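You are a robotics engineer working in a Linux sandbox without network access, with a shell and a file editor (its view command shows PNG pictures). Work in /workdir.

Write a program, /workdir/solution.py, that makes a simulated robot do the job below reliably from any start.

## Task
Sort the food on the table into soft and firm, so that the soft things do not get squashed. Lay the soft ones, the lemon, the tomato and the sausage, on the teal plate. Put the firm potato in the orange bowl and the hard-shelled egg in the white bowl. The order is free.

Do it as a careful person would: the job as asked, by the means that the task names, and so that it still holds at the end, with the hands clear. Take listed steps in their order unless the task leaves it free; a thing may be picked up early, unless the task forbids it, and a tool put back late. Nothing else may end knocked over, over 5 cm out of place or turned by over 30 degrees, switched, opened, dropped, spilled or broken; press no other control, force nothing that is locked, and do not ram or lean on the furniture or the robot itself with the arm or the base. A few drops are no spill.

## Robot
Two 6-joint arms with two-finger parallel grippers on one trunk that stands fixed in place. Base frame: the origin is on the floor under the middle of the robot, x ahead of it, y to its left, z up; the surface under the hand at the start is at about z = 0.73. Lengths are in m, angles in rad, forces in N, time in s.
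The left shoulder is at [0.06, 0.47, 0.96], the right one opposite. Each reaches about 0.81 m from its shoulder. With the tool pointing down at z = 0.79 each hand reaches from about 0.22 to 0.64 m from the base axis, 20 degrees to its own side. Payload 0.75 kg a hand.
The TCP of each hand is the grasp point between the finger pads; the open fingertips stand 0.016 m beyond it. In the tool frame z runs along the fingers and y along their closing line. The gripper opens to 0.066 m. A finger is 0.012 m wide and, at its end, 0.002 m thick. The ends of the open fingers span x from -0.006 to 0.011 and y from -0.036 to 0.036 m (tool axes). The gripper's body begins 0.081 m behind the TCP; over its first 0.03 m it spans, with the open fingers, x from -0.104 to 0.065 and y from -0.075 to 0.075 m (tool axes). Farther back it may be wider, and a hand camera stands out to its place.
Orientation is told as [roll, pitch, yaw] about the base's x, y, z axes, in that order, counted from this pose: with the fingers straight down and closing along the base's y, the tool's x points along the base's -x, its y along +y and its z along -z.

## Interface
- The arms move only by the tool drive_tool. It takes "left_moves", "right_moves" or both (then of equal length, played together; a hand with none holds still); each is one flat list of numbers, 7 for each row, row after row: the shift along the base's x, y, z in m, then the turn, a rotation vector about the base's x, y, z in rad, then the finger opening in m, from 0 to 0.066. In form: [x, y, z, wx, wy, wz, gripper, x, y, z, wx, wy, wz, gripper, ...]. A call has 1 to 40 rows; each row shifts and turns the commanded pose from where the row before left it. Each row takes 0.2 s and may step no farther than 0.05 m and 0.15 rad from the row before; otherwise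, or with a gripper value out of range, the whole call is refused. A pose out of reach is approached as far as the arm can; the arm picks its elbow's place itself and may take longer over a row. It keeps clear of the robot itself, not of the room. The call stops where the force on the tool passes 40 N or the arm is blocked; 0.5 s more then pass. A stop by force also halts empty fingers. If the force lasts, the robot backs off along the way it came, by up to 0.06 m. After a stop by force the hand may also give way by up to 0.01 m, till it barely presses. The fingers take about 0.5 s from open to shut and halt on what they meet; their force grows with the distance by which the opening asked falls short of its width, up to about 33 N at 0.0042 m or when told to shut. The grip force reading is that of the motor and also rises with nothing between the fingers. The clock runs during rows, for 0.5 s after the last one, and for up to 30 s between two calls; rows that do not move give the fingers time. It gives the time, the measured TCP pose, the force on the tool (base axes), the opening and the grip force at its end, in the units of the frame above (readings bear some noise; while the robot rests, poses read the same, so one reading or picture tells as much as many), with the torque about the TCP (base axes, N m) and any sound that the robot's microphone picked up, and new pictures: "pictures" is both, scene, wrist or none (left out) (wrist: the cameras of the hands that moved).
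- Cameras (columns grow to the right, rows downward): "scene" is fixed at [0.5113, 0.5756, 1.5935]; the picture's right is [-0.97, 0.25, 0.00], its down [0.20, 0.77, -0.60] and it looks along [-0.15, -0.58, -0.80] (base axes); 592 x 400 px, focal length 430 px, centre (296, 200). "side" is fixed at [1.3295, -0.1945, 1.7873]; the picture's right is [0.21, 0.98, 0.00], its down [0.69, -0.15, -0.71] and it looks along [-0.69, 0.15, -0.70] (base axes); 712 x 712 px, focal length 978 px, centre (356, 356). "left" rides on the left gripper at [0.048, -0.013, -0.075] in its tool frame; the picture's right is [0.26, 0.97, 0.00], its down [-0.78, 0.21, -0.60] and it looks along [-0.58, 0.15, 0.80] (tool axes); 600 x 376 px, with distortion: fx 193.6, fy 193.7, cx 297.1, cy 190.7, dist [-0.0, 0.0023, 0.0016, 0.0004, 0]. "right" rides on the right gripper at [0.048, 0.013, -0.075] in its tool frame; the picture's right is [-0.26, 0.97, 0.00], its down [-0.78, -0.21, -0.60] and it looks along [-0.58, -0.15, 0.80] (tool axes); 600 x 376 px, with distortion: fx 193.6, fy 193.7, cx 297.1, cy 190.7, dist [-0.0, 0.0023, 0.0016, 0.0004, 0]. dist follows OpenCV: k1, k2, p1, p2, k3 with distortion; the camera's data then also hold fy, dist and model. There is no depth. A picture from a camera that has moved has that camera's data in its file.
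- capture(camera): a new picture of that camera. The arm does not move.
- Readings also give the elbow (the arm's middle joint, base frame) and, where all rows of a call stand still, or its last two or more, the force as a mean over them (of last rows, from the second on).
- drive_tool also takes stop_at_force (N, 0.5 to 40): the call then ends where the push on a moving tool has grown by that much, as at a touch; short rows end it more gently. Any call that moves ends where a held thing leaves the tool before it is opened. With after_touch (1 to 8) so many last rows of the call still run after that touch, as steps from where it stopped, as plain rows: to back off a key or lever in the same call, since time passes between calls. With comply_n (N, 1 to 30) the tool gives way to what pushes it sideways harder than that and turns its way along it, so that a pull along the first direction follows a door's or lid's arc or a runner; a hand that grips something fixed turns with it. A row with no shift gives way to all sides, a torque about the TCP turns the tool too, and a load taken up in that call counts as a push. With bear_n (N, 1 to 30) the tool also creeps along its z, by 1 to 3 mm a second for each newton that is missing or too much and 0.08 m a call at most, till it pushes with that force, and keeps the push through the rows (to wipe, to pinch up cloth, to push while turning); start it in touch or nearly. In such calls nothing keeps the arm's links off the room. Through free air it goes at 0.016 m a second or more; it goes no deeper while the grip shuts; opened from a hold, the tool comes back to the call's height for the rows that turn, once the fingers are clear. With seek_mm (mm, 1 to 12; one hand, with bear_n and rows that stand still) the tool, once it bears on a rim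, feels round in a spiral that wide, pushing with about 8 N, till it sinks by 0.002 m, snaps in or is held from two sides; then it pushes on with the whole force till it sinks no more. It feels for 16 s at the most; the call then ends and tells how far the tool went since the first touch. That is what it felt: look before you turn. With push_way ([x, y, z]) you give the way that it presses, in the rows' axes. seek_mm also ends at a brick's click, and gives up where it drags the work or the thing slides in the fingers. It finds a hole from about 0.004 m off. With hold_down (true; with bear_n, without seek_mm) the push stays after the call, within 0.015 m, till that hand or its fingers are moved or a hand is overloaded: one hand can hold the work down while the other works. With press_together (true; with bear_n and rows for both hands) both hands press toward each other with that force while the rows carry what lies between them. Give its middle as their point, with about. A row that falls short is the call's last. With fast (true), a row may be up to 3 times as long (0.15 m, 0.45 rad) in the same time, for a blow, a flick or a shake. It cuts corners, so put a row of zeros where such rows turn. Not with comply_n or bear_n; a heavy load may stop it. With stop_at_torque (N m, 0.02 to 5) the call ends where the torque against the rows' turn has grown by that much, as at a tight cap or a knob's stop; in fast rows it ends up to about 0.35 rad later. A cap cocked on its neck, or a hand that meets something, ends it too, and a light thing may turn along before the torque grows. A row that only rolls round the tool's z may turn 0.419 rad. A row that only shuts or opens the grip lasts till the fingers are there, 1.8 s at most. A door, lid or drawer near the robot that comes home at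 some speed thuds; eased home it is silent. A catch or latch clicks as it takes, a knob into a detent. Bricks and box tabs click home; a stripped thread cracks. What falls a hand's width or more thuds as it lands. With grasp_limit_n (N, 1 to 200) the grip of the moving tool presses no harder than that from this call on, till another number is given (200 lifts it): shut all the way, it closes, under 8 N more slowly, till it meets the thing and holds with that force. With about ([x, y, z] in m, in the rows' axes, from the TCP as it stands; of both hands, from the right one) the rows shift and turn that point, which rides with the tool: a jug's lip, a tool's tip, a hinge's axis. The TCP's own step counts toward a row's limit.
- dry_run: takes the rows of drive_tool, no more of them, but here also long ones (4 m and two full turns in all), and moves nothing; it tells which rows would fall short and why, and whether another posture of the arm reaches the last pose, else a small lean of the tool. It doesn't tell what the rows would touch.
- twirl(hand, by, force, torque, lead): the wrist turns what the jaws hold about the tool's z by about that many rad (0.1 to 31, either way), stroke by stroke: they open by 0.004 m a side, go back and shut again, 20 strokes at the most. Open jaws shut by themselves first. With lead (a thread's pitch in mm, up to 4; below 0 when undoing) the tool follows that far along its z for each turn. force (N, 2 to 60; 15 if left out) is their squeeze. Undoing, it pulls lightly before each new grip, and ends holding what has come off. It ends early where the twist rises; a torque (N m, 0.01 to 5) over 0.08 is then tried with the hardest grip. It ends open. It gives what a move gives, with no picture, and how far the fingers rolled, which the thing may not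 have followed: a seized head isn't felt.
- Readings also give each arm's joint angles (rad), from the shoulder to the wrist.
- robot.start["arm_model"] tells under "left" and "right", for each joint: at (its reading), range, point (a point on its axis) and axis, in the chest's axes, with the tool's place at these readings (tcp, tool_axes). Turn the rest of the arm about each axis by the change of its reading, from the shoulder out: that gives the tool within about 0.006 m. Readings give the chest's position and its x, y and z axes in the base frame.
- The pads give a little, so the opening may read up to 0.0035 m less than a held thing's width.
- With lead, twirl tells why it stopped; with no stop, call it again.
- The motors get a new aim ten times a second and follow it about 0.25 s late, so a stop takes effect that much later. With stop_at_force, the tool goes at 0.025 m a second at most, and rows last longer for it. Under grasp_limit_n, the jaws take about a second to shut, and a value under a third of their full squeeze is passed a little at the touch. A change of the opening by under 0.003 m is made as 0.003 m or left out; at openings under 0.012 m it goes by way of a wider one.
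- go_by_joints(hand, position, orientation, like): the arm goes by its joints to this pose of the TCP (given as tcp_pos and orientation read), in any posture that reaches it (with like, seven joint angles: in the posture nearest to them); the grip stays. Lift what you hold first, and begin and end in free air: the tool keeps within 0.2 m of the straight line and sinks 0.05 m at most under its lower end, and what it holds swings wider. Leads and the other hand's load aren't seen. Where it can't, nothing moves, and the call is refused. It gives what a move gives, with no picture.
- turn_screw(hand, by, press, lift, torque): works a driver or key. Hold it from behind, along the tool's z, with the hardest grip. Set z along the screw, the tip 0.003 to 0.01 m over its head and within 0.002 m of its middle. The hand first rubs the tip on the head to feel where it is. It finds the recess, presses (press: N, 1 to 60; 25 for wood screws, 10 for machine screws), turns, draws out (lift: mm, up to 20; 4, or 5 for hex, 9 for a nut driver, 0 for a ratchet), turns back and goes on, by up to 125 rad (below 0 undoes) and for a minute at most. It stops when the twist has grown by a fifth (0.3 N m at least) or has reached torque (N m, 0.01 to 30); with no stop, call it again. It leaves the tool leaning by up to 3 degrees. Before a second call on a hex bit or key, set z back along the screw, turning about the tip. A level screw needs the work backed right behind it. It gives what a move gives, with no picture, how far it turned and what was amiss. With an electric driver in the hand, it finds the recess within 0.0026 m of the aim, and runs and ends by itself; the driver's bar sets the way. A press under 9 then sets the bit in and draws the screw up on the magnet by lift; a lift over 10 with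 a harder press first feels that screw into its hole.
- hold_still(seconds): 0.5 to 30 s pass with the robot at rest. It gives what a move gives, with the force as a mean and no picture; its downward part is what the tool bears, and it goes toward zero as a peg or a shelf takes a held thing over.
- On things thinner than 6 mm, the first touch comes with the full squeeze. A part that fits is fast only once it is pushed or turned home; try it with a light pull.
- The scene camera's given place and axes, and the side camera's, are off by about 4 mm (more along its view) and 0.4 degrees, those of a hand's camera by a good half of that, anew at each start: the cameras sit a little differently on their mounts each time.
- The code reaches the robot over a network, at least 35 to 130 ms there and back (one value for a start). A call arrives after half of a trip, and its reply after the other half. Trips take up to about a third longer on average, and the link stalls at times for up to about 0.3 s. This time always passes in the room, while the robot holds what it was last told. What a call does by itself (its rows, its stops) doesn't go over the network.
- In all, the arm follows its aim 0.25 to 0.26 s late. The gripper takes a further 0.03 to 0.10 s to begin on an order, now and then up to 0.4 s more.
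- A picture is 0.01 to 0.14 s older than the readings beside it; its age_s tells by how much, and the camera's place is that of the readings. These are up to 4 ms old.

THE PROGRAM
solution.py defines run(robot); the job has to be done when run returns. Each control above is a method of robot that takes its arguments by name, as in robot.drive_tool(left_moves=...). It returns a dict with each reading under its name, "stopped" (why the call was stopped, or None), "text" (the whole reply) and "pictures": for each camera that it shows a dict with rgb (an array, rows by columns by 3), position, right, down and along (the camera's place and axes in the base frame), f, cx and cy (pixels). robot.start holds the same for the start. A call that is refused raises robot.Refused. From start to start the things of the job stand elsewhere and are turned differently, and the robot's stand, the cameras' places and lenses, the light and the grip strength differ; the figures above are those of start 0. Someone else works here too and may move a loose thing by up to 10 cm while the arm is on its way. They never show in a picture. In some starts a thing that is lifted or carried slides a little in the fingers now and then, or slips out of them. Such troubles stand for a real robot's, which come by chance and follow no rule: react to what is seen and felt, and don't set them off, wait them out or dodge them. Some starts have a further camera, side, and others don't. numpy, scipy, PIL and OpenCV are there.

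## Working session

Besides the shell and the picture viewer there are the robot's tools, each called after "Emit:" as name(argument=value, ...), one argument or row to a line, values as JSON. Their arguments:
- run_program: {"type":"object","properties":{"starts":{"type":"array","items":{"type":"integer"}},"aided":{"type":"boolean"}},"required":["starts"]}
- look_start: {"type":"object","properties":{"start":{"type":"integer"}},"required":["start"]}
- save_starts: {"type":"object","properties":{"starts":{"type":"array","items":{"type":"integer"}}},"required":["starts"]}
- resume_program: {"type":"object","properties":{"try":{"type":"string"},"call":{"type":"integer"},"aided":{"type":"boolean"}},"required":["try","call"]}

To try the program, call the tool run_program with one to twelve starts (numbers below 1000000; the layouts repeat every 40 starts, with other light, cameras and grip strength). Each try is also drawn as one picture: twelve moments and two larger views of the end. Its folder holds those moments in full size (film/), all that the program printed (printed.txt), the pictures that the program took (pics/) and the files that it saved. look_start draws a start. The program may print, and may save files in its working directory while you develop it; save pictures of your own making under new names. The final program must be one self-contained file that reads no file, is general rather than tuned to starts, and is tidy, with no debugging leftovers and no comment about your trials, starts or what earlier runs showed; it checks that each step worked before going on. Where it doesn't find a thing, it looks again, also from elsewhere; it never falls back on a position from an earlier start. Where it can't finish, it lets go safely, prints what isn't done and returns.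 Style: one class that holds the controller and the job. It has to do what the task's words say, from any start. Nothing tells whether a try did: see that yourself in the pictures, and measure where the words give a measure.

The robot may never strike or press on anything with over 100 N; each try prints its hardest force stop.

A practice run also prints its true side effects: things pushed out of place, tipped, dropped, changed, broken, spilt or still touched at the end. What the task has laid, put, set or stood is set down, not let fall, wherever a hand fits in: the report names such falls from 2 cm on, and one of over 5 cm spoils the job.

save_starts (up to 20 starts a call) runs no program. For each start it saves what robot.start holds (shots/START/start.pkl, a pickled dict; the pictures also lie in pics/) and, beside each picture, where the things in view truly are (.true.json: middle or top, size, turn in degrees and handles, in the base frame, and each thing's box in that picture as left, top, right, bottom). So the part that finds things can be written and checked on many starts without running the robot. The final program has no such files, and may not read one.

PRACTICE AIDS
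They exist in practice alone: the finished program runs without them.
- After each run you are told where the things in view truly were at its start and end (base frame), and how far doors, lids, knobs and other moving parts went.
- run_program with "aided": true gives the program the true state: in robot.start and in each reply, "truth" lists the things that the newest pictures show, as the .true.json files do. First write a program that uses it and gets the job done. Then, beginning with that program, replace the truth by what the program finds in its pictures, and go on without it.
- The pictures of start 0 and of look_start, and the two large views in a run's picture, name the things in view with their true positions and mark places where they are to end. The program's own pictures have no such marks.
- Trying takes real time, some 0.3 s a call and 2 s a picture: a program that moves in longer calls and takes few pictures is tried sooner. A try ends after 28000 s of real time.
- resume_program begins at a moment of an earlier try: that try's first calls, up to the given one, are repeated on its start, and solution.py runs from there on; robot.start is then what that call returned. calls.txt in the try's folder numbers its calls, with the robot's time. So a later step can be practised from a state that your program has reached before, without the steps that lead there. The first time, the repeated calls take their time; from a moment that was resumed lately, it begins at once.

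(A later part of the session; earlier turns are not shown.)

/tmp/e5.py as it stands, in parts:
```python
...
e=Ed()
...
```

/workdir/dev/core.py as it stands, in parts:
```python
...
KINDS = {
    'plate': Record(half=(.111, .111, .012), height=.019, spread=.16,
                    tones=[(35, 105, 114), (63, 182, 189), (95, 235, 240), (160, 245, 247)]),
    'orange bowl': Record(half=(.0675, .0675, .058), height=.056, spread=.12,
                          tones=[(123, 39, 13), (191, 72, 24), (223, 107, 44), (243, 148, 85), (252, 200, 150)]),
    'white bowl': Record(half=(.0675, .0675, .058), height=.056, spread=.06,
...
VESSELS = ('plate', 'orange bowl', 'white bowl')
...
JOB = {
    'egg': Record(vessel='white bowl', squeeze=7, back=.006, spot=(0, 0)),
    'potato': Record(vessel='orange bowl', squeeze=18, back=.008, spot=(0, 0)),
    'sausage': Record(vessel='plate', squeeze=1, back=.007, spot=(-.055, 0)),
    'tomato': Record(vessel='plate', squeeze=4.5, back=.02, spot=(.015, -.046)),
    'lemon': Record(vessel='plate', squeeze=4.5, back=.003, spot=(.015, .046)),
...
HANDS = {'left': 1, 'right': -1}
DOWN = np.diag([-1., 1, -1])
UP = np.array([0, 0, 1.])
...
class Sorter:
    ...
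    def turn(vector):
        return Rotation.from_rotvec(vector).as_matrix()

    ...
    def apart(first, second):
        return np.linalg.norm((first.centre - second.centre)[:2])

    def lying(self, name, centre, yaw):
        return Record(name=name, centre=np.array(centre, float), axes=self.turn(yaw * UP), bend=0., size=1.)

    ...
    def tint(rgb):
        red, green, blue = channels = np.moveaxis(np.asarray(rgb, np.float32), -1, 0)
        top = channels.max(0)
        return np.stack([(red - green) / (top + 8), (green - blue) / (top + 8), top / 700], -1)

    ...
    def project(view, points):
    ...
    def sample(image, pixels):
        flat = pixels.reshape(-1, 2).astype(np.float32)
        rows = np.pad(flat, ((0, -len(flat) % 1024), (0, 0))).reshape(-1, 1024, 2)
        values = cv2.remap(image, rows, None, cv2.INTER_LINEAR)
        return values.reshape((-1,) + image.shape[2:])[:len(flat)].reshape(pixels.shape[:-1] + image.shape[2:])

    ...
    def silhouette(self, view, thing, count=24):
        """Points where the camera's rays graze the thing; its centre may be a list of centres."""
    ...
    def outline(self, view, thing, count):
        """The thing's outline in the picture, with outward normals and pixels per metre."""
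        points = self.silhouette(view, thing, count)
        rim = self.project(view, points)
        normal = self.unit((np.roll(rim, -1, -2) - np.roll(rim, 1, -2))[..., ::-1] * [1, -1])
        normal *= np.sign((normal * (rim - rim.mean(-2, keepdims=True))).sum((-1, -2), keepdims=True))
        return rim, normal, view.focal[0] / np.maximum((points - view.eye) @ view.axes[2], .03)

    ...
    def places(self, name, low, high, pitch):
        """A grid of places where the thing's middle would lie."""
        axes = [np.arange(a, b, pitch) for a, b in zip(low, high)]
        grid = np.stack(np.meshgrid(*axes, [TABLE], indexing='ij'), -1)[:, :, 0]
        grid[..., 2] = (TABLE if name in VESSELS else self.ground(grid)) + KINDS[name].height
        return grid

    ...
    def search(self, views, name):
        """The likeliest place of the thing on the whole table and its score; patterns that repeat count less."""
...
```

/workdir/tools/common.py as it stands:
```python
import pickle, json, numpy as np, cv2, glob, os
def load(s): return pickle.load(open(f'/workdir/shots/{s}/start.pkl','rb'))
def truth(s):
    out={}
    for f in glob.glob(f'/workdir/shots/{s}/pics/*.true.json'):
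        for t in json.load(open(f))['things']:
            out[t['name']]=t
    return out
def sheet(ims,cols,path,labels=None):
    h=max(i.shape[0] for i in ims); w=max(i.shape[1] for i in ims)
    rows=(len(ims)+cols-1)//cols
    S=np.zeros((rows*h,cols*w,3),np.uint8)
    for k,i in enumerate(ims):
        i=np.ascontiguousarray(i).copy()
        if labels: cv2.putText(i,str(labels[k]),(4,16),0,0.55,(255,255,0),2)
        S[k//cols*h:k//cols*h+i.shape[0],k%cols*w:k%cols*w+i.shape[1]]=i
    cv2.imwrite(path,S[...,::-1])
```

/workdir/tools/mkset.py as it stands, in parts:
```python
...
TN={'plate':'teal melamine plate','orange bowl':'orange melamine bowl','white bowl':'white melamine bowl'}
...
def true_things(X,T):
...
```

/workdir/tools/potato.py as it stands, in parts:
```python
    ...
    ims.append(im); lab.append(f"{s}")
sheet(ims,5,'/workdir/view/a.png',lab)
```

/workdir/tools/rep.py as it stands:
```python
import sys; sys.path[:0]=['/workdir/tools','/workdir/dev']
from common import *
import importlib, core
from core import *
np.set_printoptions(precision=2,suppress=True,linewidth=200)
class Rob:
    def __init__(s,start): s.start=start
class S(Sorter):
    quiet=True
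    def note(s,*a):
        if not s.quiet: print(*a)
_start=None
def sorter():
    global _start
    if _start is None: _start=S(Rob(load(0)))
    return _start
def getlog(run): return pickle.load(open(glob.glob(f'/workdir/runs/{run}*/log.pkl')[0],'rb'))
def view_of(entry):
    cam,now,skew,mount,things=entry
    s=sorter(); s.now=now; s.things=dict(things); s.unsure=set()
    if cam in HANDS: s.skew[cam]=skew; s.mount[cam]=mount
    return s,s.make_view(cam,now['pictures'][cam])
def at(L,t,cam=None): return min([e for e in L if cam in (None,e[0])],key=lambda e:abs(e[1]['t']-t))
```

Emit:
run_program(
  starts=[26],
)

```text
start 26: the program ran to its end; ended at 32 s after 95 calls; force stops 0; side effects: none; picture: runs/030_start26/film.png
truly, at the start (base frame, m): lemon middle [0.297, 0.095, 0.758]; teal melamine plate middle [0.596, 0.202, 0.74], turned 85.0 degrees; tomato middle [0.337, -0.14, 0.756]; sausage middle [0.297, 0.267, 0.742]; potato middle [0.223, -0.15, 0.756], turned 84.0 degrees; orange melamine bowl middle [0.47, -0.083, 0.758], turned 180.0 degrees; egg middle [0.346, -0.203, 0.749], turned -135.0 degrees; white melamine bowl middle [0.483, -0.248, 0.758], turned -96.0 degrees; cream checker middle [0.38, -0.373, 0.746], turned -168.0 degrees; cream checker middle [0.34, -0.413, 0.746], turned -118.0 degrees; cream checker middle [0.42, -0.413, 0.746], turned -171.0 degrees; cream checker middle [0.34, -0.493, 0.746], turned -119.0 degrees
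truly, at the end (base frame, m): lemon middle [0.297, 0.095, 0.758]; teal melamine plate middle [0.596, 0.202, 0.74], turned 85.0 degrees; tomato middle [0.337, -0.14, 0.756]; sausage middle [0.297, 0.267, 0.742]; potato middle [0.223, -0.15, 0.756], turned 84.0 degrees; orange melamine bowl middle [0.47, -0.083, 0.758], turned 180.0 degrees; egg middle [0.346, -0.203, 0.749], turned -135.0 degrees; white melamine bowl middle [0.483, -0.248, 0.758], turned -96.0 degrees; cream checker middle [0.34, -0.413, 0.746], turned -118.0 degrees; cream checker middle [0.38, -0.373, 0.746], turned -168.0 degrees; cream checker middle [0.34, -0.493, 0.746], turned -119.0 degrees; cream checker middle [0.42, -0.413, 0.746], turned -171.0 degrees; cream checker middle [0.38, -0.533, 0.746], turned -177.0 degrees
```

```bash
cd /workdir; sed -n 4,6p runs/030_start26/probe.txt; cp dev/final_028.py solution.py
```

```text
right 0.765 0 30 right hand would fall short: row 24, 25, 26, 27, 28, 29, 30, 31, 32, 33, 34, 35, 36, 37, 38 (row 24: the arm would meet the robot's body; short by 0.007 m and 0.0 rad; no clear posture reaches the last pose from here)
right 0.765 0 60 right hand would fall short: row 21, 22, 23, 24, 25, 26, 27, 28, 29, 30, 31, 32, 33, 34, 35, 36, 37, 38 (row 21: the arm would meet the robot's body; short by 0.004 m and 0.0 rad; no clear posture reaches the last pose from here)
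right 0.765 0 90 right hand would fall short: row 22, 23, 24, 25, 26, 27, 28, 29, 30, 31, 32, 33, 34, 35, 36, 37, 38 (row 22: the arm would meet the robot's body; short by 0.004 m and 0.0 rad; no clear posture reaches the last pose from here)
```

```bash
cd /workdir; python3 - <<'E'
import re,collections,sys
sys.path.insert(0,'/workdir/tools')
from common import *
R=collections.OrderedDict()
for l in open('runs/030_start26/probe.txt'):
    h,z,lean,yaw=l.split()[:4]
    m=re.search(r'\(row (\d+): ([^;]*);',l)
    R.setdefault((h,z,lean),[]).append('%s:%s'%(yaw,'-' if not m else '%d%s'%(330-5*(int(m[1])-2),'' if 'body' in m[2] else '?')))
for k,v in R.items(): print(k,' '.join(v))
print(truth(0)['egg'])
E
cat tools/mkset.py; ls runs/028_start21/pics | head -12 | tr '\n' ' '; cat runs/028_start21/pics/008_right.json | head -c 700
```

```text
('right', '0.765', '0') -60:235 -30:225 0:200 30:220 60:235 90:230 120:230 150:220 180:195
('right', '0.765', '0.15') -60:225 -30:215 0:190 30:215 60:225 90:220 120:220 150:215 180:185
('right', '0.765', '0.3') -60:220 -30:205 0:180 30:205 60:215 90:210 120:215 150:200 180:180
('right', '0.745', '0') -60:240 -30:225 0:235 30:230 60:240 90:240 120:240 150:220 180:205
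('right', '0.745', '0.15') -60:230 -30:215 0:220 30:215 60:225 90:230 120:230 150:215 180:185
('right', '0.745', '0.3') -60:220 -30:205 0:200 30:205 60:215 90:210 120:215 150:200 180:180
('left', '0.765', '0') 60:235 30:225 0:200 -30:225 -60:235 -90:230 -120:235 -150:220 -180:195
('left', '0.765', '0.15') 60:230 30:215 0:190 -30:215 -60:225 -90:220 -120:225 -150:215 -180:190
('left', '0.765', '0.3') 60:220 30:210 0:185 -30:205 -60:220 -90:215 -120:215 -150:205 -180:180
{'name': 'egg', 'centre': [0.303, -0.247, 0.75], 'size': [0.043, 0.043, 0.057], 'yaw': -104.0, 'tilt': 108, 'foot_top_z': [0.718, 0.781], 'box': [32, -3, 83, 47]}
# labelled views: (tag, camera, picture, reply, {name: fitted thing})
import sys; sys.path.insert(0,'/workdir/tools'); sys.path.insert(0,'/workdir/dev')
from common import *; from core import *
TN={'plate':'teal melamine plate','orange bowl':'orange melamine bowl','white bowl':'white melamine bowl'}
def axis(t):
    if 'corners' not in t: return np.radians(t['yaw'])+(np.pi/2 if t['name']=='egg' else 0)
    c=np.array(t['corners']); d=max([c[2]-c[0],c[3]-c[1]],key=np.linalg.norm); return np.arctan2(d[1],d[0])
def true_things(X,T):
    out={}
    for n in KINDS:
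        t=T.get(TN.get(n,n))
        if t:
            c=np.array(t['centre'])
            if n in VESSELS: c[2]=TABLE+KINDS[n].height
            out[n]=X.lying(n,c,axis(t))
    return out
def views(kind):
    X=Sorter(Record(start=None))
    if 'fixed' in kind:
        for s in list(range(20))+list(range(40,60))+list(range(80,100)):
            d=load(s); T=true_things(X,truth(s))
            for cam in('scene','side'): yield X,f'{s}',cam,d,T,None
    if 'wrist' in kind:
        DL=pickle.load(open('/workdir/tools/dl.pkl','rb'))
        for f in sorted(glob.glob('/workdir/runs/007_*/log.pkl')+glob.glob('/workdir/runs/010_*/log.pkl')):
            L=pickle.load(open(f,'rb')); s=int(f.split('start')[1].split('/')[0]); T=true_things(X,truth(s))
            for t,h,r in L[2:]:
                X.now=r; X.mount[h]=DL[s,h]; yield X,f'{s}',h,r,T,{v:k for k,v in TN.items()}.get(t,t)
000_left.json 000_left.png 000_right.json 000_right.png 000_scene.json 000_scene.png 000_side.json 000_side.png 007_scene.json 007_scene.png 008_side.json 008_side.png cat: runs/028_start21/pics/008_right.json: No such file or directory
```

Emit:
save_starts(
  starts=[20,21,22,23,24,25,26,27,28,29,60,61,62,63,64,65,66,67,68,69],
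)

```text
shots/20: start.pkl, pics/000_scene.true.json, pics/000_right.true.json, pics/000_left.true.json, pics/000_side.true.json
shots/21: start.pkl, pics/000_scene.true.json, pics/000_right.true.json, pics/000_left.true.json, pics/000_side.true.json
shots/22: start.pkl, pics/000_scene.true.json, pics/000_right.true.json, pics/000_left.true.json, pics/000_side.true.json
shots/23: start.pkl, pics/000_scene.true.json, pics/000_right.true.json, pics/000_left.true.json, pics/000_side.true.json
shots/24: start.pkl, pics/000_scene.true.json, pics/000_right.true.json, pics/000_left.true.json, pics/000_side.true.json
shots/25: start.pkl, pics/000_scene.true.json, pics/000_right.true.json, pics/000_left.true.json, pics/000_side.true.json
shots/26: start.pkl, pics/000_scene.true.json, pics/000_right.true.json, pics/000_left.true.json, pics/000_side.true.json
shots/27: start.pkl, pics/000_scene.true.json, pics/000_right.true.json, pics/000_left.true.json, pics/000_side.true.json
shots/28: start.pkl, pics/000_scene.true.json, pics/000_right.true.json, pics/000_left.true.json, pics/000_side.true.json
shots/29: start.pkl, pics/000_scene.true.json, pics/000_right.true.json, pics/000_left.true.json, pics/000_side.true.json
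shots/60: start.pkl, pics/000_scene.true.json, pics/000_right.true.json, pics/000_left.true.json, pics/000_side.true.json
shots/61: start.pkl, pics/000_scene.true.json, pics/000_right.true.json, pics/000_left.true.json, pics/000_side.true.json
shots/62: start.pkl, pics/000_scene.true.json, pics/000_right.true.json, pics/000_left.true.json, pics/000_side.true.json
shots/63: start.pkl, pics/000_scene.true.json, pics/000_right.true.json, pics/000_left.true.json, pics/000_side.true.json
shots/64: start.pkl, pics/000_scene.true.json, pics/000_right.true.json, pics/000_left.true.json, pics/000_side.true.json
shots/65: start.pkl, pics/000_scene.true.json, pics/000_right.true.json, pics/000_left.true.json, pics/000_side.true.json
shots/66: start.pkl, pics/000_scene.true.json, pics/000_right.true.json, pics/000_left.true.json, pics/000_side.true.json
shots/67: start.pkl, pics/000_scene.true.json, pics/000_right.true.json, pics/000_left.true.json, pics/000_side.true.json
shots/68: start.pkl, pics/000_scene.true.json, pics/000_right.true.json, pics/000_left.true.json, pics/000_side.true.json
shots/69: start.pkl, pics/000_scene.true.json, pics/000_right.true.json, pics/000_left.true.json, pics/000_side.true.json
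```

```bash
cd /workdir; df -h . | tail -1; du -sh shots runs; python3 - <<'E'
import sys; sys.path.insert(0,'/workdir/tools')
from common import *
for n in ('potato','egg','tomato','lemon','sausage'):
    print(n,sorted(round(truth(s)[n]['centre'][0],3) for s in range(30))[:8])
for f in sorted(glob.glob('runs/*/log.pkl')):
    L=pickle.load(open(f,'rb')); print(f[5:-8],len(L),len(L[0]) if L else 0,end='; ')
E
```

```text
/dev/vda        252G  6.0G   76G   8% /
415M	shots
4.0G	runs
potato [0.223, 0.275, 0.3, 0.301, 0.303, 0.309, 0.321, 0.323]
egg [0.244, 0.255, 0.259, 0.303, 0.303, 0.306, 0.307, 0.314]
tomato [0.288, 0.294, 0.297, 0.3, 0.301, 0.301, 0.32, 0.324]
lemon [0.291, 0.297, 0.297, 0.301, 0.301, 0.318, 0.32, 0.322]
sausage [0.283, 0.295, 0.297, 0.3, 0.311, 0.319, 0.322, 0.329]
002_start0 33 3; 006_start0 160 3; 006_start1 160 3; 007_start1 23 3; 007_start2 23 3; 008_start1 80 24; 009_start1 56 6; 010_start0 26 3; 010_start3 23 3; 010_start44 23 3; 010_start45 26 3; 010_start46 23 3; 010_start87 26 3; 010_start88 26 3; 010_start89 23 3; 012_start1 53 2; 013_start2 86 2; 014_start7 6 2; 015_start7 10 2; 016_start7 64 2; 017_start0 69 5; 017_start1 69 5; 021_start2 69 5; 021_start3 82 5; 021_start4 69 5; 021_start5 193 5; 021_start6 76 5; 021_start7 80 5; 023_start12 73 5; 023_start13 75 5; 023_start17 74 5; 023_start5 74 5; 023_start8 70 5; 023_start9 72 5; 024_start10 64 5; 024_start11 65 5; 024_start14 64 5; 024_start15 64 5; 024_start16 63 5; 024_start18 65 5; 024_start19 65 5; 024_start52 67 5; 027_start43 70 5; 027_start45 71 5; 027_start46 71 5; 027_start47 72 5; 027_start57 74 5; 027_start59 72 5; 027_start88 70 5; 027_start93 72 5; 029_start20 69 5; 029_start26 144 5; 029_start28 152 5; 
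```

```bash
cd /workdir; mkdir -p data; cat > tools/mkdata.py <<'E'
import sys; sys.path.insert(0,'/workdir/tools')
from rep import *
from mkset import true_things,TN
X=sorter()
def small(now,cam):
    d={k:v for k,v in now.items() if k.startswith(('left_','right_','t')) and k not in('text','truth')}; d['pictures']={cam:now['pictures'][cam]}; return d
for f in sorted(glob.glob('/workdir/runs/*/log.pkl')):
    tag=f.split('/')[-2]; out=f'/workdir/data/w_{tag}.pkl'
    if os.path.exists(out) or tag[:3] in('002','006','008','009','012','013','014','015','016'): continue
    L=pickle.load(open(f,'rb')); s=int(tag.split('start')[1]); T=true_things(X,truth(s%40)); E=[]
    if len(L[0])==3:
        DL=pickle.load(open('/workdir/tools/dl.pkl','rb'))
        for t,h,r in L[2:]:
            if r[h+'_tcp_pos'][2]>.84: E.append((h,small(r,h),np.zeros(3),DL[s,h],T))
    else:
        final=L[-1][4]; moved=set()
        for i,(cam,now,skew,mount,things) in enumerate(L):
            if cam not in HANDS or not things: continue
            if now[cam+'_grip_force']>.7 or now[cam+'_gripper_width']<.04 and now[cam+'_tcp_pos'][2]<.8: continue
            if now[cam+'_tcp_pos'][2]<.835: continue
            later=next((e[4] for e in L[i:] if e[0] not in HANDS),final)
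            G={}
            for n in KINDS:
                if n not in things: continue
                if n in VESSELS: G[n]=T[n] if X.apart(later[n],T[n])<.02 else later[n]
                elif tag=='029_start28' and n=='egg' or X.apart(things[n],T[n])<.03: G[n]=T[n]
                elif X.apart(things[n],final[n])<.03 and X.apart(final[n],final[JOB[n].vessel])<.09: G[n]=later[n]
            E.append((cam,small(now,cam),skew,mount,G))
    pickle.dump(E,open(out,'wb')); print(tag,len(E),end='; ')
E
python3 tools/mkdata.py; du -sh data
```

```text
007_start1 10; 007_start2 10; 010_start0 10; 010_start3 9; 010_start44 11; 010_start45 11; 010_start46 10; 010_start87 10; 010_start88 9; 010_start89 10; 017_start0 31; 017_start1 31; 021_start2 31; 021_start3 35; 021_start4 31; 021_start5 118; 021_start6 37; 021_start7 34; 023_start12 33; 023_start13 35; 023_start17 33; 023_start5 34; 023_start8 34; 023_start9 34; 024_start10 37; 024_start11 36; 024_start14 36; 024_start15 35; 024_start16 36; 024_start18 37; 024_start19 35; 024_start52 37; 027_start43 35; 027_start45 36; 027_start46 36; 027_start47 36; 027_start57 36; 027_start59 35; 027_start88 35; 027_start93 37; 029_start20 36; 029_start26 76; 029_start28 101; 931M	data
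```

Emit:
save_starts(
  starts=[100,101,102,103,104,105,106,107,108,109,120,121,122,123,124,125,126,127,128,129],
)

```text
shots/100: start.pkl, pics/000_scene.true.json, pics/000_right.true.json, pics/000_left.true.json, pics/000_side.true.json
shots/101: start.pkl, pics/000_scene.true.json, pics/000_right.true.json, pics/000_left.true.json, pics/000_side.true.json
shots/102: start.pkl, pics/000_scene.true.json, pics/000_right.true.json, pics/000_left.true.json, pics/000_side.true.json
shots/103: start.pkl, pics/000_scene.true.json, pics/000_right.true.json, pics/000_left.true.json, pics/000_side.true.json
shots/104: start.pkl, pics/000_scene.true.json, pics/000_right.true.json, pics/000_left.true.json, pics/000_side.true.json
shots/105: start.pkl, pics/000_scene.true.json, pics/000_right.true.json, pics/000_left.true.json, pics/000_side.true.json
shots/106: start.pkl, pics/000_scene.true.json, pics/000_right.true.json, pics/000_left.true.json, pics/000_side.true.json
shots/107: start.pkl, pics/000_scene.true.json, pics/000_right.true.json, pics/000_left.true.json, pics/000_side.true.json
shots/108: start.pkl, pics/000_scene.true.json, pics/000_right.true.json, pics/000_left.true.json, pics/000_side.true.json
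shots/109: start.pkl, pics/000_scene.true.json, pics/000_right.true.json, pics/000_left.true.json, pics/000_side.true.json
shots/120: start.pkl, pics/000_scene.true.json, pics/000_right.true.json, pics/000_left.true.json, pics/000_side.true.json
shots/121: start.pkl, pics/000_scene.true.json, pics/000_right.true.json, pics/000_left.true.json, pics/000_side.true.json
shots/122: start.pkl, pics/000_scene.true.json, pics/000_right.true.json, pics/000_left.true.json, pics/000_side.true.json
shots/123: start.pkl, pics/000_scene.true.json, pics/000_right.true.json, pics/000_left.true.json, pics/000_side.true.json
shots/124: start.pkl, pics/000_scene.true.json, pics/000_right.true.json, pics/000_left.true.json, pics/000_side.true.json
shots/125: start.pkl, pics/000_scene.true.json, pics/000_right.true.json, pics/000_left.true.json, pics/000_side.true.json
shots/126: start.pkl, pics/000_scene.true.json, pics/000_right.true.json, pics/000_left.true.json, pics/000_side.true.json
shots/127: start.pkl, pics/000_scene.true.json, pics/000_right.true.json, pics/000_left.true.json, pics/000_side.true.json
shots/128: start.pkl, pics/000_scene.true.json, pics/000_right.true.json, pics/000_left.true.json, pics/000_side.true.json
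shots/129: start.pkl, pics/000_scene.true.json, pics/000_right.true.json, pics/000_left.true.json, pics/000_side.true.json
```

Emit:
save_starts(
  starts=[130,131,132,133,134,135,136,137,138,139,140,141,142,143,144,145,146,147,148,149],
)

```text
shots/130: start.pkl, pics/000_scene.true.json, pics/000_right.true.json, pics/000_left.true.json, pics/000_side.true.json
shots/131: start.pkl, pics/000_scene.true.json, pics/000_right.true.json, pics/000_left.true.json, pics/000_side.true.json
shots/132: start.pkl, pics/000_scene.true.json, pics/000_right.true.json, pics/000_left.true.json, pics/000_side.true.json
shots/133: start.pkl, pics/000_scene.true.json, pics/000_right.true.json, pics/000_left.true.json, pics/000_side.true.json
shots/134: start.pkl, pics/000_scene.true.json, pics/000_right.true.json, pics/000_left.true.json, pics/000_side.true.json
shots/135: start.pkl, pics/000_scene.true.json, pics/000_right.true.json, pics/000_left.true.json, pics/000_side.true.json
shots/136: start.pkl, pics/000_scene.true.json, pics/000_right.true.json, pics/000_left.true.json, pics/000_side.true.json
shots/137: start.pkl, pics/000_scene.true.json, pics/000_right.true.json, pics/000_left.true.json, pics/000_side.true.json
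shots/138: start.pkl, pics/000_scene.true.json, pics/000_right.true.json, pics/000_left.true.json, pics/000_side.true.json
shots/139: start.pkl, pics/000_scene.true.json, pics/000_right.true.json, pics/000_left.true.json, pics/000_side.true.json
shots/140: start.pkl, pics/000_scene.true.json, pics/000_right.true.json, pics/000_left.true.json, pics/000_side.true.json
shots/141: start.pkl, pics/000_scene.true.json, pics/000_right.true.json, pics/000_left.true.json, pics/000_side.true.json
shots/142: start.pkl, pics/000_scene.true.json, pics/000_right.true.json, pics/000_left.true.json, pics/000_side.true.json
shots/143: start.pkl, pics/000_scene.true.json, pics/000_right.true.json, pics/000_left.true.json, pics/000_side.true.json
shots/144: start.pkl, pics/000_scene.true.json, pics/000_right.true.json, pics/000_left.true.json, pics/000_side.true.json
shots/145: start.pkl, pics/000_scene.true.json, pics/000_right.true.json, pics/000_left.true.json, pics/000_side.true.json
shots/146: start.pkl, pics/000_scene.true.json, pics/000_right.true.json, pics/000_left.true.json, pics/000_side.true.json
shots/147: start.pkl, pics/000_scene.true.json, pics/000_right.true.json, pics/000_left.true.json, pics/000_side.true.json
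shots/148: start.pkl, pics/000_scene.true.json, pics/000_right.true.json, pics/000_left.true.json, pics/000_side.true.json
shots/149: start.pkl, pics/000_scene.true.json, pics/000_right.true.json, pics/000_left.true.json, pics/000_side.true.json
```

```bash
cd /workdir; cat > tools/feat.py <<'E'
import sys; sys.path.insert(0,'/workdir/tools')
from rep import *
from mkset import true_things
cv2.setNumThreads(1)
SHOTS=sorted(int(x) for x in os.listdir('/workdir/shots'))
def sources(): return [('f',s) for s in SHOTS]+[('w',f) for f in sorted(glob.glob('/workdir/data/w_*.pkl'))]
def entries(src):
    X=sorter()
    if src[0]=='f':
        d=load(src[1]); T=true_things(X,truth(src[1]))
        return [(c,d,None,None,T) for c in('scene','side')]
    return pickle.load(open(src[1],'rb'))
def field(view,pre=.8,post=1.6,eps=1.5):
    lab=cv2.GaussianBlur(view.lab,(0,0),pre)
    gx,gy=cv2.Sobel(lab,-1,1,0)/8,cv2.Sobel(lab,-1,0,1)/8
    xx,yy,xy=(gx*gx).sum(-1),(gy*gy).sum(-1),(gx*gy).sum(-1)
    F=np.stack([xx-yy,2*xy,xx+yy],-1)
    F=cv2.GaussianBlur(F,(0,0),post)
    return F/(F[...,2:]+eps**2)
def quick(X,view,thing,like,F):
    rim,normal,scale=X.outline(view,thing,48 if thing.name in VESSELS else 24)
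    band=normal*np.maximum(.004*scale,2)[...,None]; inner,outer=rim-band,rim+band
    seen=X.sample(view.free,inner)*X.sample(view.free,outer)
    av=lambda v,w:(v*w).sum(-1)/(w.sum(-1)+.03*w.shape[-1])
    body=np.concatenate([inner,(inner+rim.mean(-2,keepdims=True))/2],-2)
    inside=av(X.sample(like,body),X.sample(view.free,body)); outside=av(X.sample(like,outer),seen)
    con=av(np.minimum(np.linalg.norm(X.sample(view.lab,inner)-X.sample(view.lab,outer),axis=-1)/20,1),seen)
    f=X.sample(F,rim); nx,ny=normal[...,0],normal[...,1]
    al=av(f[...,0]*(nx*nx-ny*ny)+f[...,1]*2*nx*ny,seen)
    vis=np.minimum(seen.mean(-1)/(.2 if thing.name in VESSELS else .6),1)
    return np.stack([inside*(con-.5*outside)*vis,al*(inside+.3)*vis,al*con*np.sqrt(inside+.05)*vis])
def mine(src):
    out=f"/workdir/data/c_{src[0]}_{os.path.basename(str(src[1]))}"
    if os.path.exists(out): return
    rng=np.random.default_rng(1); R=[]
    for i,e in enumerate(entries(src)):
        X,v=view_of(e); T=e[4]; F=field(v); wrist=e[0] in HANDS
        if wrist:
            aim=v.tcp+v.tool[:,2]*(v.tcp[2]-.755)/-v.tool[2,2]
            if not T: continue
            target=min(T,key=lambda n:np.linalg.norm((T[n].centre-aim)[:2])+(.02 if n in VESSELS else 0))
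        for n in T:
            if wrist and n!=target and (rng.random()>(.6 if n=='egg' else .25)): continue
            pitch=.004
            grid=X.places(n,aim[:2]-.16,aim[:2]+.16,pitch) if wrist else X.places(n,(.16,-.56),(.84,.56),pitch)
            like=X.tables[n][v.code]
            core_=KINDS[n].half[1]*.7*np.array([[0,0,0],[1,0,0],[-1,0,0],[0,1,0],[0,-1,0]])
            px=X.project(v,grid[...,None,:]+core_); dist=np.linalg.norm((grid-T[n].centre)[...,:2],axis=-1)
            tol=.022 if wrist else .016
            hope=(X.sample(like*v.free,px).sum(-1)>.15*X.sample(v.free,px).sum(-1)+.1)|(dist<tol)
            if not hope.any(): continue
            cnt={'sausage':24,'potato':8,'lemon':6,'egg':6}.get(n,1); yaws=np.arange(cnt)*np.pi/cnt
            Q=np.array([quick(X,v,X.lying(n,grid[hope],y),like,F) for y in yaws])
            H=set()
            for k in range(3):
                S=np.zeros(grid.shape[:2],np.float32); Y=np.zeros(grid.shape[:2],int); S[hope]=Q[:,k].max(0); Y[hope]=Q[:,k].argmax(0)
                for mask,top in (((dist>max(.035,.5*KINDS[n].half[0]))&(S>=cv2.dilate(S,np.ones((3,3),np.uint8))),50),(dist<tol,15)):
                    idx=np.argsort(-(S*mask).ravel())[:top]
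                    H|={(j,Y.ravel()[j]) for j in idx if mask.ravel()[j] and S.ravel()[j]>0}
            if not H: continue
            j,y=np.array(sorted(H)).T
            rim=X.outline(v,T[n],24)[0]
            R.append(dict(i=i,cam=e[0],name=n,centre=grid.reshape(-1,3)[j],yaw=yaws[y],pos=dist.ravel()[j]<tol,
                          vis=X.sample(v.free,rim).mean()*((T[n].centre-v.eye)@v.axes[2]>.05),target=not wrist or n==target,
                          away=np.linalg.norm((T[n].centre-aim)[:2]) if wrist else 0))
    pickle.dump(R,open(out,'wb'))
if __name__=='__main__':
    from multiprocessing import Pool
    for _ in Pool(2).imap_unordered(mine,sources()[::-1]): pass
E
export OMP_NUM_THREADS=1 OPENBLAS_NUM_THREADS=1; (time python3 tools/feat.py) > /tmp/feat.log 2>&1 &
sleep 240; ls data/c_* | wc -l; cat /tmp/feat.log
```

```text
65
```

```bash
cd /workdir; cat > /tmp/d.py <<'E'
import re,sys; sys.path.insert(0,'/workdir/tools')
from rep import *
s=Sorter
H=np.array([(x,y,-.06) for x in(-.043,.047) for y in(-.075,.075)]+[(.085,0,-.12),(-.06,0,-.125)])
rows={}
for l in open('runs/030_start26/probe.txt'):
    h,z,lean,yaw=l.split()[:4]; m=re.search(r'\(row (\d+): ([^;]*);',l); ok=.335-.005*(int(m[1])-2)
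    tool=s.turn([0,float(lean),0])@s.turn(np.radians(float(yaw))*UP)@DOWN
    P=H@tool.T+[0,0,float(z)]
    need=next(x for x in np.arange(.15,.35,.001) if np.maximum(P[:,0]+x-.16,P[:,2]-.88).min()>=0)
    rows.setdefault((h,z,lean),[]).append('%+d'%round((need-ok)*1000))
for k,v in rows.items(): print(k,' '.join(v))
E
python3 /tmp/d.py; ls data/c_* | wc -l
```

```text
('right', '0.765', '0') +9 +9 +2 +14 +9 +0 +12 +10 +3
('right', '0.765', '0.15') +9 +9 +3 +9 +9 +1 +12 +5 +4
('right', '0.765', '0.3') +2 +7 +3 +7 +7 -1 +5 +9 -1
('right', '0.745', '0') +4 +9 +5 +4 +4 -10 +2 +10 +10
('right', '0.745', '0.15') +4 +9 +2 +9 +9 -9 +2 +5 +11
('right', '0.745', '0.3') +2 +7 -17 +7 +7 -1 +5 +9 -1
('left', '0.765', '0') +9 +9 +2 +9 +9 +0 +7 +10 +3
('left', '0.765', '0.15') +4 +9 +3 +9 +9 +1 +7 +5 -1
('left', '0.765', '0.3') +2 +2 -2 +7 +2 -6 +5 +4 -1
68
```

```bash
cd /workdir; sed -i 's/^H=.*/H=np.array([(x,side*y,z) for x,y,z in ((-.043,.062,-.06),(.047,.062,-.06),(0,.083,-.06),(.085,0,-.11),(0,.088,-.12),(-.055,0,-.12)) for side in(1,-1)])/' /tmp/d.py; python3 /tmp/d.py; sleep 400; ls data/c_* | wc -l
```

```text
('right', '0.765', '0') -2 +4 +40 +9 -2 +8 +1 +4 +3
('right', '0.765', '0.15') -2 +2 +3 +2 -2 +9 +1 -1 +4
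('right', '0.765', '0.3') -8 +1 +3 +1 -3 +7 -5 +3 -1
('right', '0.745', '0') -7 +4 +5 -1 -7 +3 -8 +4 +5
('right', '0.745', '0.15') -7 +2 +3 +2 -2 -1 -9 -1 +7
('right', '0.745', '0.3') -8 +1 +4 +1 -3 +7 -5 +3 -1
('left', '0.765', '0') -2 +4 +40 +4 -2 +8 -4 +4 +3
('left', '0.765', '0.15') -7 +2 +3 +2 -2 +9 -4 -1 -1
('left', '0.765', '0.3') -8 -4 -2 +1 -8 +2 -5 -2 -1
163
```

```bash
cd /workdir; cat /tmp/feat.log; cat > tools/feat2.py <<'E'
import sys; sys.path.insert(0,'/workdir/tools')
from feat import *
def wide_tables(X,k):
    levels=np.arange(2,256,4); cube=X.tint(np.stack(np.meshgrid(levels,levels,levels,indexing='ij'),-1)).reshape(-1,3); out={}
    for name,kind in KINDS.items():
        path=np.concatenate([np.linspace(a,b,20) for a,b in zip(kind.tones,kind.tones[1:])])
        d=cKDTree(X.tint(path)).query(cube)[0]/kind.spread
        telling=1 if name=='white bowl' else np.clip(.5+4*np.hypot(cube[:,0],cube[:,1]),0,1)
        out[name]=(telling/(1+(d/k)**2)).astype(np.float32)
    out['lemon']*=1-.7*X.tables['potato']
    return out
W=None
def feats(X,view,thing,likes,Fs):
    rim,normal,scale=X.outline(view,thing,48 if thing.name in VESSELS else 24)
    band=normal*np.maximum(.004*scale,2)[...,None]; inner,outer=rim-band,rim+band; mid=rim.mean(-2,keepdims=True)
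    seen=X.sample(view.free,inner)*X.sample(view.free,outer)
    av=lambda v,w:(v*w).sum(-1)/(w.sum(-1)+.03*w.shape[-1])
    half=(inner+mid)/2; body=np.concatenate([inner,half],-2); fb=X.sample(view.free,body); fh=X.sample(view.free,half); o={}
    for k,like in enumerate(likes):
        o[f'in{k}']=av(X.sample(like,body),fb); o[f'out{k}']=av(X.sample(like,outer)+X.sample(like,outer+band),seen)/2
    li,lo,lh=X.sample(view.lab,inner),X.sample(view.lab,outer),X.sample(view.lab,half)
    step=np.linalg.norm(li-lo,axis=-1); o['con']=av(np.minimum(step/20,1),seen); o['con10']=av(np.minimum(step/10,1),seen)
    rough=np.linalg.norm(li-np.roll(li,1,-2),axis=-1); fi=X.sample(view.free,inner); fi=fi*np.roll(fi,1,-1)
    o['rough']=av(np.minimum(rough/20,1),fi)
    o['sat']=av(np.minimum(np.hypot(lh[...,1],lh[...,2])/20,1),fh)
    nx,ny=normal[...,0],normal[...,1]
    for k,F in enumerate(Fs):
        f=X.sample(F,rim); a=f[...,0]*(nx*nx-ny*ny)+f[...,1]*2*nx*ny
        o[f'al{k}']=av(a,seen); o[f'alq{k}']=av(np.maximum(a,0)**2,seen); o[f'mag{k}']=av(f[...,2],seen)
        o[f'busy{k}']=av(X.sample(F,half)[...,2],fh)
        g=(a*seen).reshape(a.shape[:-1]+(6,-1)).sum(-1); w=seen.reshape(a.shape[:-1]+(6,-1)).sum(-1)
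        o[f'min{k}']=((g+.3)/(w+.5)).min(-1)
    o['seen']=seen.mean(-1); o['vis']=np.minimum(seen.mean(-1)/(.2 if thing.name in VESSELS else .6),1)
    return o
def work(src):
    global W
    R=pickle.load(open(f"/workdir/data/c_{src[0]}_{os.path.basename(str(src[1]))}",'rb')); E=entries(src); last=None
    for r in R:
        if r['i']!=last:
            last=r['i']; X,v=view_of(E[last]); Fs=[field(v),field(v,.8,1.6,4),field(v,.5,1.,3)]
            if W is None: W=wide_tables(X,1.2)
        n=r['name']; likes=[X.tables[n][v.code],W[n][v.code]]; o={}
        for y in np.unique(r['yaw']):
            m=r['yaw']==y
            for k,x in feats(X,v,X.lying(n,r['centre'][m],y),likes,Fs).items(): o.setdefault(k,np.zeros(len(m),np.float32))[m]=x
        r['f']=o; r['src']=src
        d={k:np.linalg.norm((r['centre']-t.centre)[:,:2],axis=-1)/KINDS[k].half[0] for k,t in E[last][4].items() if k!=n}
        r['on']=np.array([min(d,key=lambda k:d[k][j]) if d and min(x[j] for x in d.values())<1 else '' for j in range(len(r['yaw']))])
    return R
if __name__=='__main__':
    from multiprocessing import Pool
    pickle.dump(sum(Pool(2).map(work,sources(),1),[]),open('/workdir/data/F.pkl','wb'))
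E
export OMP_NUM_THREADS=1 OPENBLAS_NUM_THREADS=1; time python3 tools/feat2.py
cat > tools/ev.py <<'E'
import sys,pickle,numpy as np
sys.path.insert(0,'/workdir/dev'); from core import KINDS,VESSELS,JOB
np.set_printoptions(precision=2,suppress=True,linewidth=200)
R=pickle.load(open('/workdir/data/F.pkl','rb'))
def good(r): return r['vis']>.75 and r['pos'].any() and (r['cam'] in('scene','side') or r['away']<.1)
def negs(r,others=False): return ~r['pos']&((r['on']=='')|others)
def report(score,names=KINDS,others=False):
    for n in names:
        line=n.ljust(12)
        for cams in(('scene','side'),('left','right')):
            rs=[r for r in R if r['name']==n and r['cam'] in cams]; P=[];N=[];wrong=0
            for r in rs:
                s=score(r['f'],n); m=negs(r,others); ng=s[m].max() if m.any() else 0; N.append(ng)
                if good(r): P.append(s[r['pos']].max()); wrong+=P[-1]<ng
            P,N=np.array(P),np.array(N); auc=(P[:,None]<N[None]).mean()
            line+=' | %3d true %s false %s wrong %2d overlap %.4f'%(len(P),np.percentile(P,[1,5,50]),np.percentile(N,[50,95,99]),wrong,auc)
        print(line)
old=lambda f,n:f['in0']*(f['con']-.5*f['out0'])*f['vis']
if __name__=='__main__':
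    report(old); print()
    report(lambda f,n:f['in1']*f['al0']*f['vis']); print()
    report(lambda f,n:f['in1']*f['al1']*f['vis'])
E
python3 tools/ev.py
```

```text
real	9m40.265s
user	18m38.657s
sys	0m15.391s
plate        | 240 true [0.58 0.67 0.74] false [0.11 0.16 0.18] wrong  0 overlap 0.0000 | 108 true [0.12 0.15 0.56] false [0.17 0.3  0.34] wrong  6 overlap 0.0496
orange bowl  | 240 true [0.4  0.44 0.61] false [0.2  0.3  0.35] wrong  0 overlap 0.0001 | 122 true [0.34 0.39 0.64] false [0.22 0.36 0.48] wrong  1 overlap 0.0147
white bowl   | 240 true [0.52 0.67 0.84] false [0.24 0.41 0.45] wrong  0 overlap 0.0005 | 120 true [0.51 0.56 0.82] false [0.17 0.31 0.35] wrong  0 overlap 0.0000
tomato       | 240 true [0.45 0.54 0.66] false [0.18 0.29 0.4 ] wrong  0 overlap 0.0002 | 161 true [0.45 0.5  0.61] false [0.11 0.19 0.29] wrong  0 overlap 0.0000
lemon        | 240 true [0.4  0.45 0.63] false [0.25 0.31 0.33] wrong  0 overlap 0.0000 | 150 true [0.47 0.52 0.64] false [0.15 0.24 0.32] wrong  0 overlap 0.0024
potato       | 240 true [0.45 0.53 0.72] false [0.36 0.45 0.47] wrong  0 overlap 0.0036 | 170 true [0.34 0.39 0.68] false [0.16 0.34 0.4 ] wrong  0 overlap 0.0028
sausage      | 240 true [0.33 0.48 0.7 ] false [0.31 0.42 0.48] wrong  2 overlap 0.0124 | 254 true [0.26 0.36 0.62] false [0.23 0.45 0.6 ] wrong 10 overlap 0.0340
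egg          | 240 true [0.31 0.39 0.63] false [0.44 0.58 0.61] wrong 22 overlap 0.1210 | 149 true [0.16 0.3  0.48] false [0.24 0.44 0.48] wrong 15 overlap 0.0839

plate        | 240 true [0.58 0.65 0.72] false [0.13 0.19 0.23] wrong  0 overlap 0.0000 | 108 true [0.1  0.13 0.56] false [0.14 0.24 0.28] wrong  6 overlap 0.0416
orange bowl  | 240 true [0.51 0.54 0.66] false [0.19 0.26 0.32] wrong  0 overlap 0.0000 | 122 true [0.46 0.54 0.67] false [0.17 0.26 0.34] wrong  1 overlap 0.0103
white bowl   | 240 true [0.55 0.59 0.79] false [0.19 0.27 0.33] wrong  0 overlap 0.0000 | 120 true [0.47 0.55 0.77] false [0.14 0.27 0.32] wrong  0 overlap 0.0000
tomato       | 240 true [0.37 0.43 0.55] false [0.11 0.2  0.27] wrong  0 overlap 0.0000 | 161 true [0.43 0.46 0.54] false [0.04 0.11 0.18] wrong  0 overlap 0.0000
lemon        | 240 true [0.34 0.39 0.55] false [0.16 0.21 0.24] wrong  0 overlap 0.0000 | 150 true [0.35 0.42 0.53] false [0.1  0.18 0.22] wrong  0 overlap 0.0028
potato       | 240 true [0.48 0.52 0.66] false [0.26 0.35 0.37] wrong  0 overlap 0.0000 | 170 true [0.32 0.37 0.54] false [0.12 0.26 0.31] wrong  0 overlap 0.0002
sausage      | 240 true [0.31 0.39 0.58] false [0.22 0.31 0.36] wrong  1 overlap 0.0042 | 254 true [0.27 0.33 0.47] false [0.2  0.38 0.51] wrong 10 overlap 0.0296
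egg          | 240 true [0.17 0.39 0.59] false [0.35 0.44 0.48] wrong  9 overlap 0.0456 | 149 true [0.23 0.31 0.48] false [0.19 0.31 0.38] wrong  2 overlap 0.0142

plate        | 240 true [0.46 0.52 0.62] false [0.08 0.12 0.14] wrong  0 overlap 0.0000 | 108 true [0.05 0.07 0.47] false [0.09 0.16 0.2 ] wrong  6 overlap 0.0475
orange bowl  | 240 true [0.42 0.45 0.55] false [0.14 0.2  0.23] wrong  0 overlap 0.0000 | 122 true [0.33 0.4  0.53] false [0.11 0.18 0.23] wrong  1 overlap 0.0107
white bowl   | 240 true [0.41 0.51 0.7 ] false [0.13 0.2  0.25] wrong  0 overlap 0.0000 | 120 true [0.33 0.4  0.58] false [0.09 0.17 0.21] wrong  0 overlap 0.0000
tomato       | 240 true [0.29 0.33 0.45] false [0.09 0.16 0.19] wrong  0 overlap 0.0001 | 161 true [0.26 0.32 0.42] false [0.03 0.08 0.11] wrong  0 overlap 0.0000
lemon        | 240 true [0.31 0.35 0.49] false [0.14 0.18 0.2 ] wrong  0 overlap 0.0000 | 150 true [0.27 0.31 0.42] false [0.06 0.14 0.17] wrong  0 overlap 0.0017
potato       | 240 true [0.37 0.4  0.53] false [0.21 0.28 0.31] wrong  0 overlap 0.0004 | 170 true [0.23 0.26 0.37] false [0.07 0.19 0.23] wrong  0 overlap 0.0009
sausage      | 240 true [0.23 0.32 0.49] false [0.18 0.27 0.32] wrong  2 overlap 0.0071 | 254 true [0.19 0.24 0.36] false [0.15 0.3  0.41] wrong 12 overlap 0.0457
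egg          | 240 true [0.15 0.28 0.47] false [0.29 0.37 0.41] wrong 11 overlap 0.0630 | 149 true [0.16 0.22 0.34] false [0.12 0.24 0.29] wrong  1 overlap 0.0210
real	1m31.417s
user	2m51.064s
sys	0m3.561s
```

```bash
cd /workdir; cat > tools/fit.py <<'E'
from ev import *
from scipy.optimize import minimize
def design(f,keys):
    L=lambda x:np.log(np.maximum(x,0)+.02)
    return np.stack([L(f[k[1:]]) if k[0]=='L' else f[k] for k in keys],-1)
def fit(keys,names=JOB,show=True):
    P=[];pb=[];pk=[];N=[];nk=[]; b=0
    for r in R:
        if r['name'] not in names: continue
        D=design(r['f'],keys+['Lvis']); k=list(names).index(r['name'])
        if good(r): P.append(D[r['pos']]); pb+=[b]*len(P[-1]); pk.append(k); b+=1
        m=np.where(negs(r))[0]; s=(r['f']['in1']*r['f']['al0']*r['f']['vis'])[m]; m=m[np.argsort(-s)[:30]]
        N.append(D[m]); nk+=[k]*len(m)
    P,N,pb,pk,nk=np.concatenate(P).astype(float),np.concatenate(N).astype(float),np.array(pb),np.array(pk),np.array(nk); n=P.shape[1]
    starts=np.searchsorted(pb,np.arange(b))
    def loss(w):
        sp=P@w[:n]; m=np.maximum.reduceat(sp,starts); e=np.exp(2*(sp-m[pb])); z=np.add.reduceat(e,starts); zp=m+np.log(z)/2+w[n:][pk]
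        zn=N@w[:n]+w[n:][nk]; gp=-1/(1+np.exp(np.clip(zp,-50,50))); gn=.3/(1+np.exp(np.clip(-zn,-50,50)))
        g=np.r_[(gp[pb]*e/z[pb])@P+gn@N+.02*w[:n],np.bincount(pk,gp,len(names))+np.bincount(nk,gn,len(names))]
        return np.logaddexp(0,-zp).sum()+.3*np.logaddexp(0,zn).sum()+.01*w[:n]@w[:n],g
    w0=np.r_[[5. if k[0]=='L' else 0 for k in keys],5,[8]*len(names)]
    o=minimize(loss,w0,jac=True,method='L-BFGS-B')
    if show: print('%.0f'%o.fun,' '.join('%s %.1f'%x for x in zip(keys+['vis'],o.x)),o.x[n:])
    return o
if __name__=='__main__':
    allk=['Lin0','Lin1','out0','out1','Lcon','Lcon10','rough','sat','Lal0','Lal1','Lal2','Lalq0','Lalq1','Lalq2','Lmag0','Lmag1','busy0','busy1','busy2','min0','min1','min2']
    keys=[]
    for step in range(6):
        best=min((k for k in allk if k not in keys),key=lambda k:fit(keys+[k]+(['Lin1'] if not keys and k!='Lin1' else []),show=False).fun)
        keys+=[best]+(['Lin1'] if not keys and best!='Lin1' else []); fit(keys)
E
cd tools; time python3 fit.py
```

```text
409 Lal0 15.1 Lin1 9.4 vis 25.5 [10.   10.88 10.95 13.83 12.63]
335 Lal0 27.2 Lin1 8.1 Lal1 -10.2 vis 19.9 [ 7.67  8.02  8.42 11.42 10.28]
282 Lal0 28.8 Lin1 9.0 Lal1 -11.7 busy0 5.9 vis 17.7 [4.22 4.53 4.6  6.88 6.96]
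258 Lal0 22.6 Lin1 7.7 Lal1 -2.1 busy0 9.2 Lmag1 -8.7 vis 18.0 [1.89 2.05 1.97 4.46 4.18]
216 Lal0 13.1 Lin1 8.3 Lal1 1.3 busy0 10.8 Lmag1 -14.8 Lcon 15.4 vis 18.1 [-0.71 -0.51 -0.74  1.61  1.93]
202 Lal0 8.0 Lin1 8.3 Lal1 -3.0 busy0 11.2 Lmag1 -14.2 Lcon 15.2 Lalq0 9.5 vis 18.4 [ 0.66  0.61 -0.29  2.95  2.72]
real	1m26.054s
user	2m41.051s
sys	0m0.259s
```

```bash
cd /workdir/tools; cat > worst.py <<'E'
from feat import *
from ev import R,good,negs
def worst(score,name,cams,count=10,size=110):
    rs=[r for r in R if r['name']==name and r['cam'] in cams]; P=[];N=[]
    for r in rs:
        s=score(r['f'],name)
        if good(r): j=np.argmax(np.where(r['pos'],s,-9)); P.append((s[j],j,r))
        m=negs(r)
        if m.any(): j=np.argmax(np.where(m,s,-9)); N.append((s[j],j,r))
    def pick(L):
        out=[];used={}
        for x in L:
            k=x[2]['src']; used[k]=used.get(k,0)+1
            if used[k]<=2: out.append(x)
            if len(out)==count: return out
    ims=[];lab=[]
    for s,j,r in pick(sorted(P,key=lambda x:x[0]))+pick(sorted(N,key=lambda x:-x[0])):
        e=entries(r['src'])[r['i']]; X,v=view_of(e); rim=X.project(v,X.silhouette(v,X.lying(name,r['centre'][j],r['yaw'][j])))
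        c=rim.mean(0); h=np.abs(rim-c).max()*1.7; k=size/(2*h)
        im=cv2.warpAffine(e[1]['pictures'][e[0]]['rgb'],np.array([[k,0,size/2-k*c[0]],[0,k,size/2-k*c[1]]]),(size,size))
        for p in ((rim-c)*k+size/2).round().astype(int): cv2.circle(im,tuple(p.tolist()),0,(0,0,255),-1)
        cv2.putText(im,'%.2f %s'%(s,str(r['src'][1]).split('start')[-1].split('.')[0]),(2,11),0,.4,(0,255,255),1); ims.append(im)
    return ims
if __name__=='__main__':
    sc=eval('lambda f,n:'+sys.argv[1]); ims=[]
    for n in sys.argv[2:]:
        for cams in(('scene','side'),('left','right')): ims+=worst(sc,n,cams,12)
    sheet(ims,12,'/workdir/view/a.png')
E
python3 - <<'E'
from ev import *
for s in ["f['in1']*f['alq0']*f['con']","f['in1']*f['al0']**2/(f['mag0']+.05)*f['con']","f['in1']*(f['al0']/(f['mag0']+.05))**2*f['con']**2","f['in1']*(f['al0']/(f['mag0']+.05))**2*f['con']*(.4+f['busy0'])"]:
    print(s); report(eval("lambda f,n:%s*f['vis']"%s),['potato','sausage','egg'])
E
python3 worst.py "f['in1']*f['al0']**2/(f['mag0']+.05)*f['con']*f['vis']" egg sausage
```

```text
f['in1']*f['alq0']*f['con']
potato       | 240 true [0.33 0.38 0.53] false [0.15 0.21 0.23] wrong  0 overlap 0.0000 | 170 true [0.23 0.27 0.38] false [0.05 0.16 0.19] wrong  0 overlap 0.0001
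sausage      | 240 true [0.19 0.3  0.45] false [0.15 0.22 0.27] wrong  2 overlap 0.0081 | 254 true [0.16 0.22 0.36] false [0.11 0.25 0.4 ] wrong 13 overlap 0.0280
egg          | 240 true [0.15 0.25 0.47] false [0.23 0.3  0.34] wrong  9 overlap 0.0436 | 149 true [0.15 0.18 0.32] false [0.08 0.19 0.26] wrong  1 overlap 0.0138
f['in1']*f['al0']**2/(f['mag0']+.05)*f['con']
potato       | 240 true [0.29 0.34 0.52] false [0.11 0.17 0.2 ] wrong  0 overlap 0.0000 | 170 true [0.21 0.25 0.37] false [0.03 0.13 0.16] wrong  0 overlap 0.0001
sausage      | 240 true [0.13 0.25 0.42] false [0.11 0.18 0.22] wrong  4 overlap 0.0088 | 254 true [0.14 0.2  0.34] false [0.08 0.19 0.31] wrong  9 overlap 0.0140
egg          | 240 true [0.04 0.23 0.45] false [0.19 0.28 0.3 ] wrong  9 overlap 0.0468 | 149 true [0.14 0.16 0.3 ] false [0.06 0.16 0.22] wrong  0 overlap 0.0095
f['in1']*(f['al0']/(f['mag0']+.05))**2*f['con']**2
potato       | 240 true [0.26 0.31 0.5 ] false [0.09 0.15 0.17] wrong  0 overlap 0.0000 | 170 true [0.19 0.25 0.37] false [0.03 0.13 0.16] wrong  0 overlap 0.0001
sausage      | 240 true [0.11 0.24 0.41] false [0.09 0.17 0.21] wrong  4 overlap 0.0108 | 254 true [0.14 0.19 0.34] false [0.07 0.18 0.28] wrong  9 overlap 0.0106
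egg          | 240 true [0.03 0.2  0.44] false [0.17 0.27 0.29] wrong  9 overlap 0.0511 | 149 true [0.13 0.14 0.29] false [0.05 0.15 0.21] wrong  1 overlap 0.0110
f['in1']*(f['al0']/(f['mag0']+.05))**2*f['con']*(.4+f['busy0'])
potato       | 240 true [0.34 0.39 0.54] false [0.13 0.22 0.24] wrong  0 overlap 0.0000 | 170 true [0.22 0.25 0.37] false [0.04 0.15 0.2 ] wrong  0 overlap 0.0001
sausage      | 240 true [0.18 0.33 0.53] false [0.13 0.21 0.25] wrong  2 overlap 0.0063 | 254 true [0.18 0.23 0.38] false [0.09 0.21 0.37] wrong  2 overlap 0.0126
egg          | 240 true [0.06 0.3  0.55] false [0.18 0.28 0.3 ] wrong  7 overlap 0.0309 | 149 true [0.17 0.2  0.36] false [0.06 0.15 0.18] wrong  0 overlap 0.0018
```

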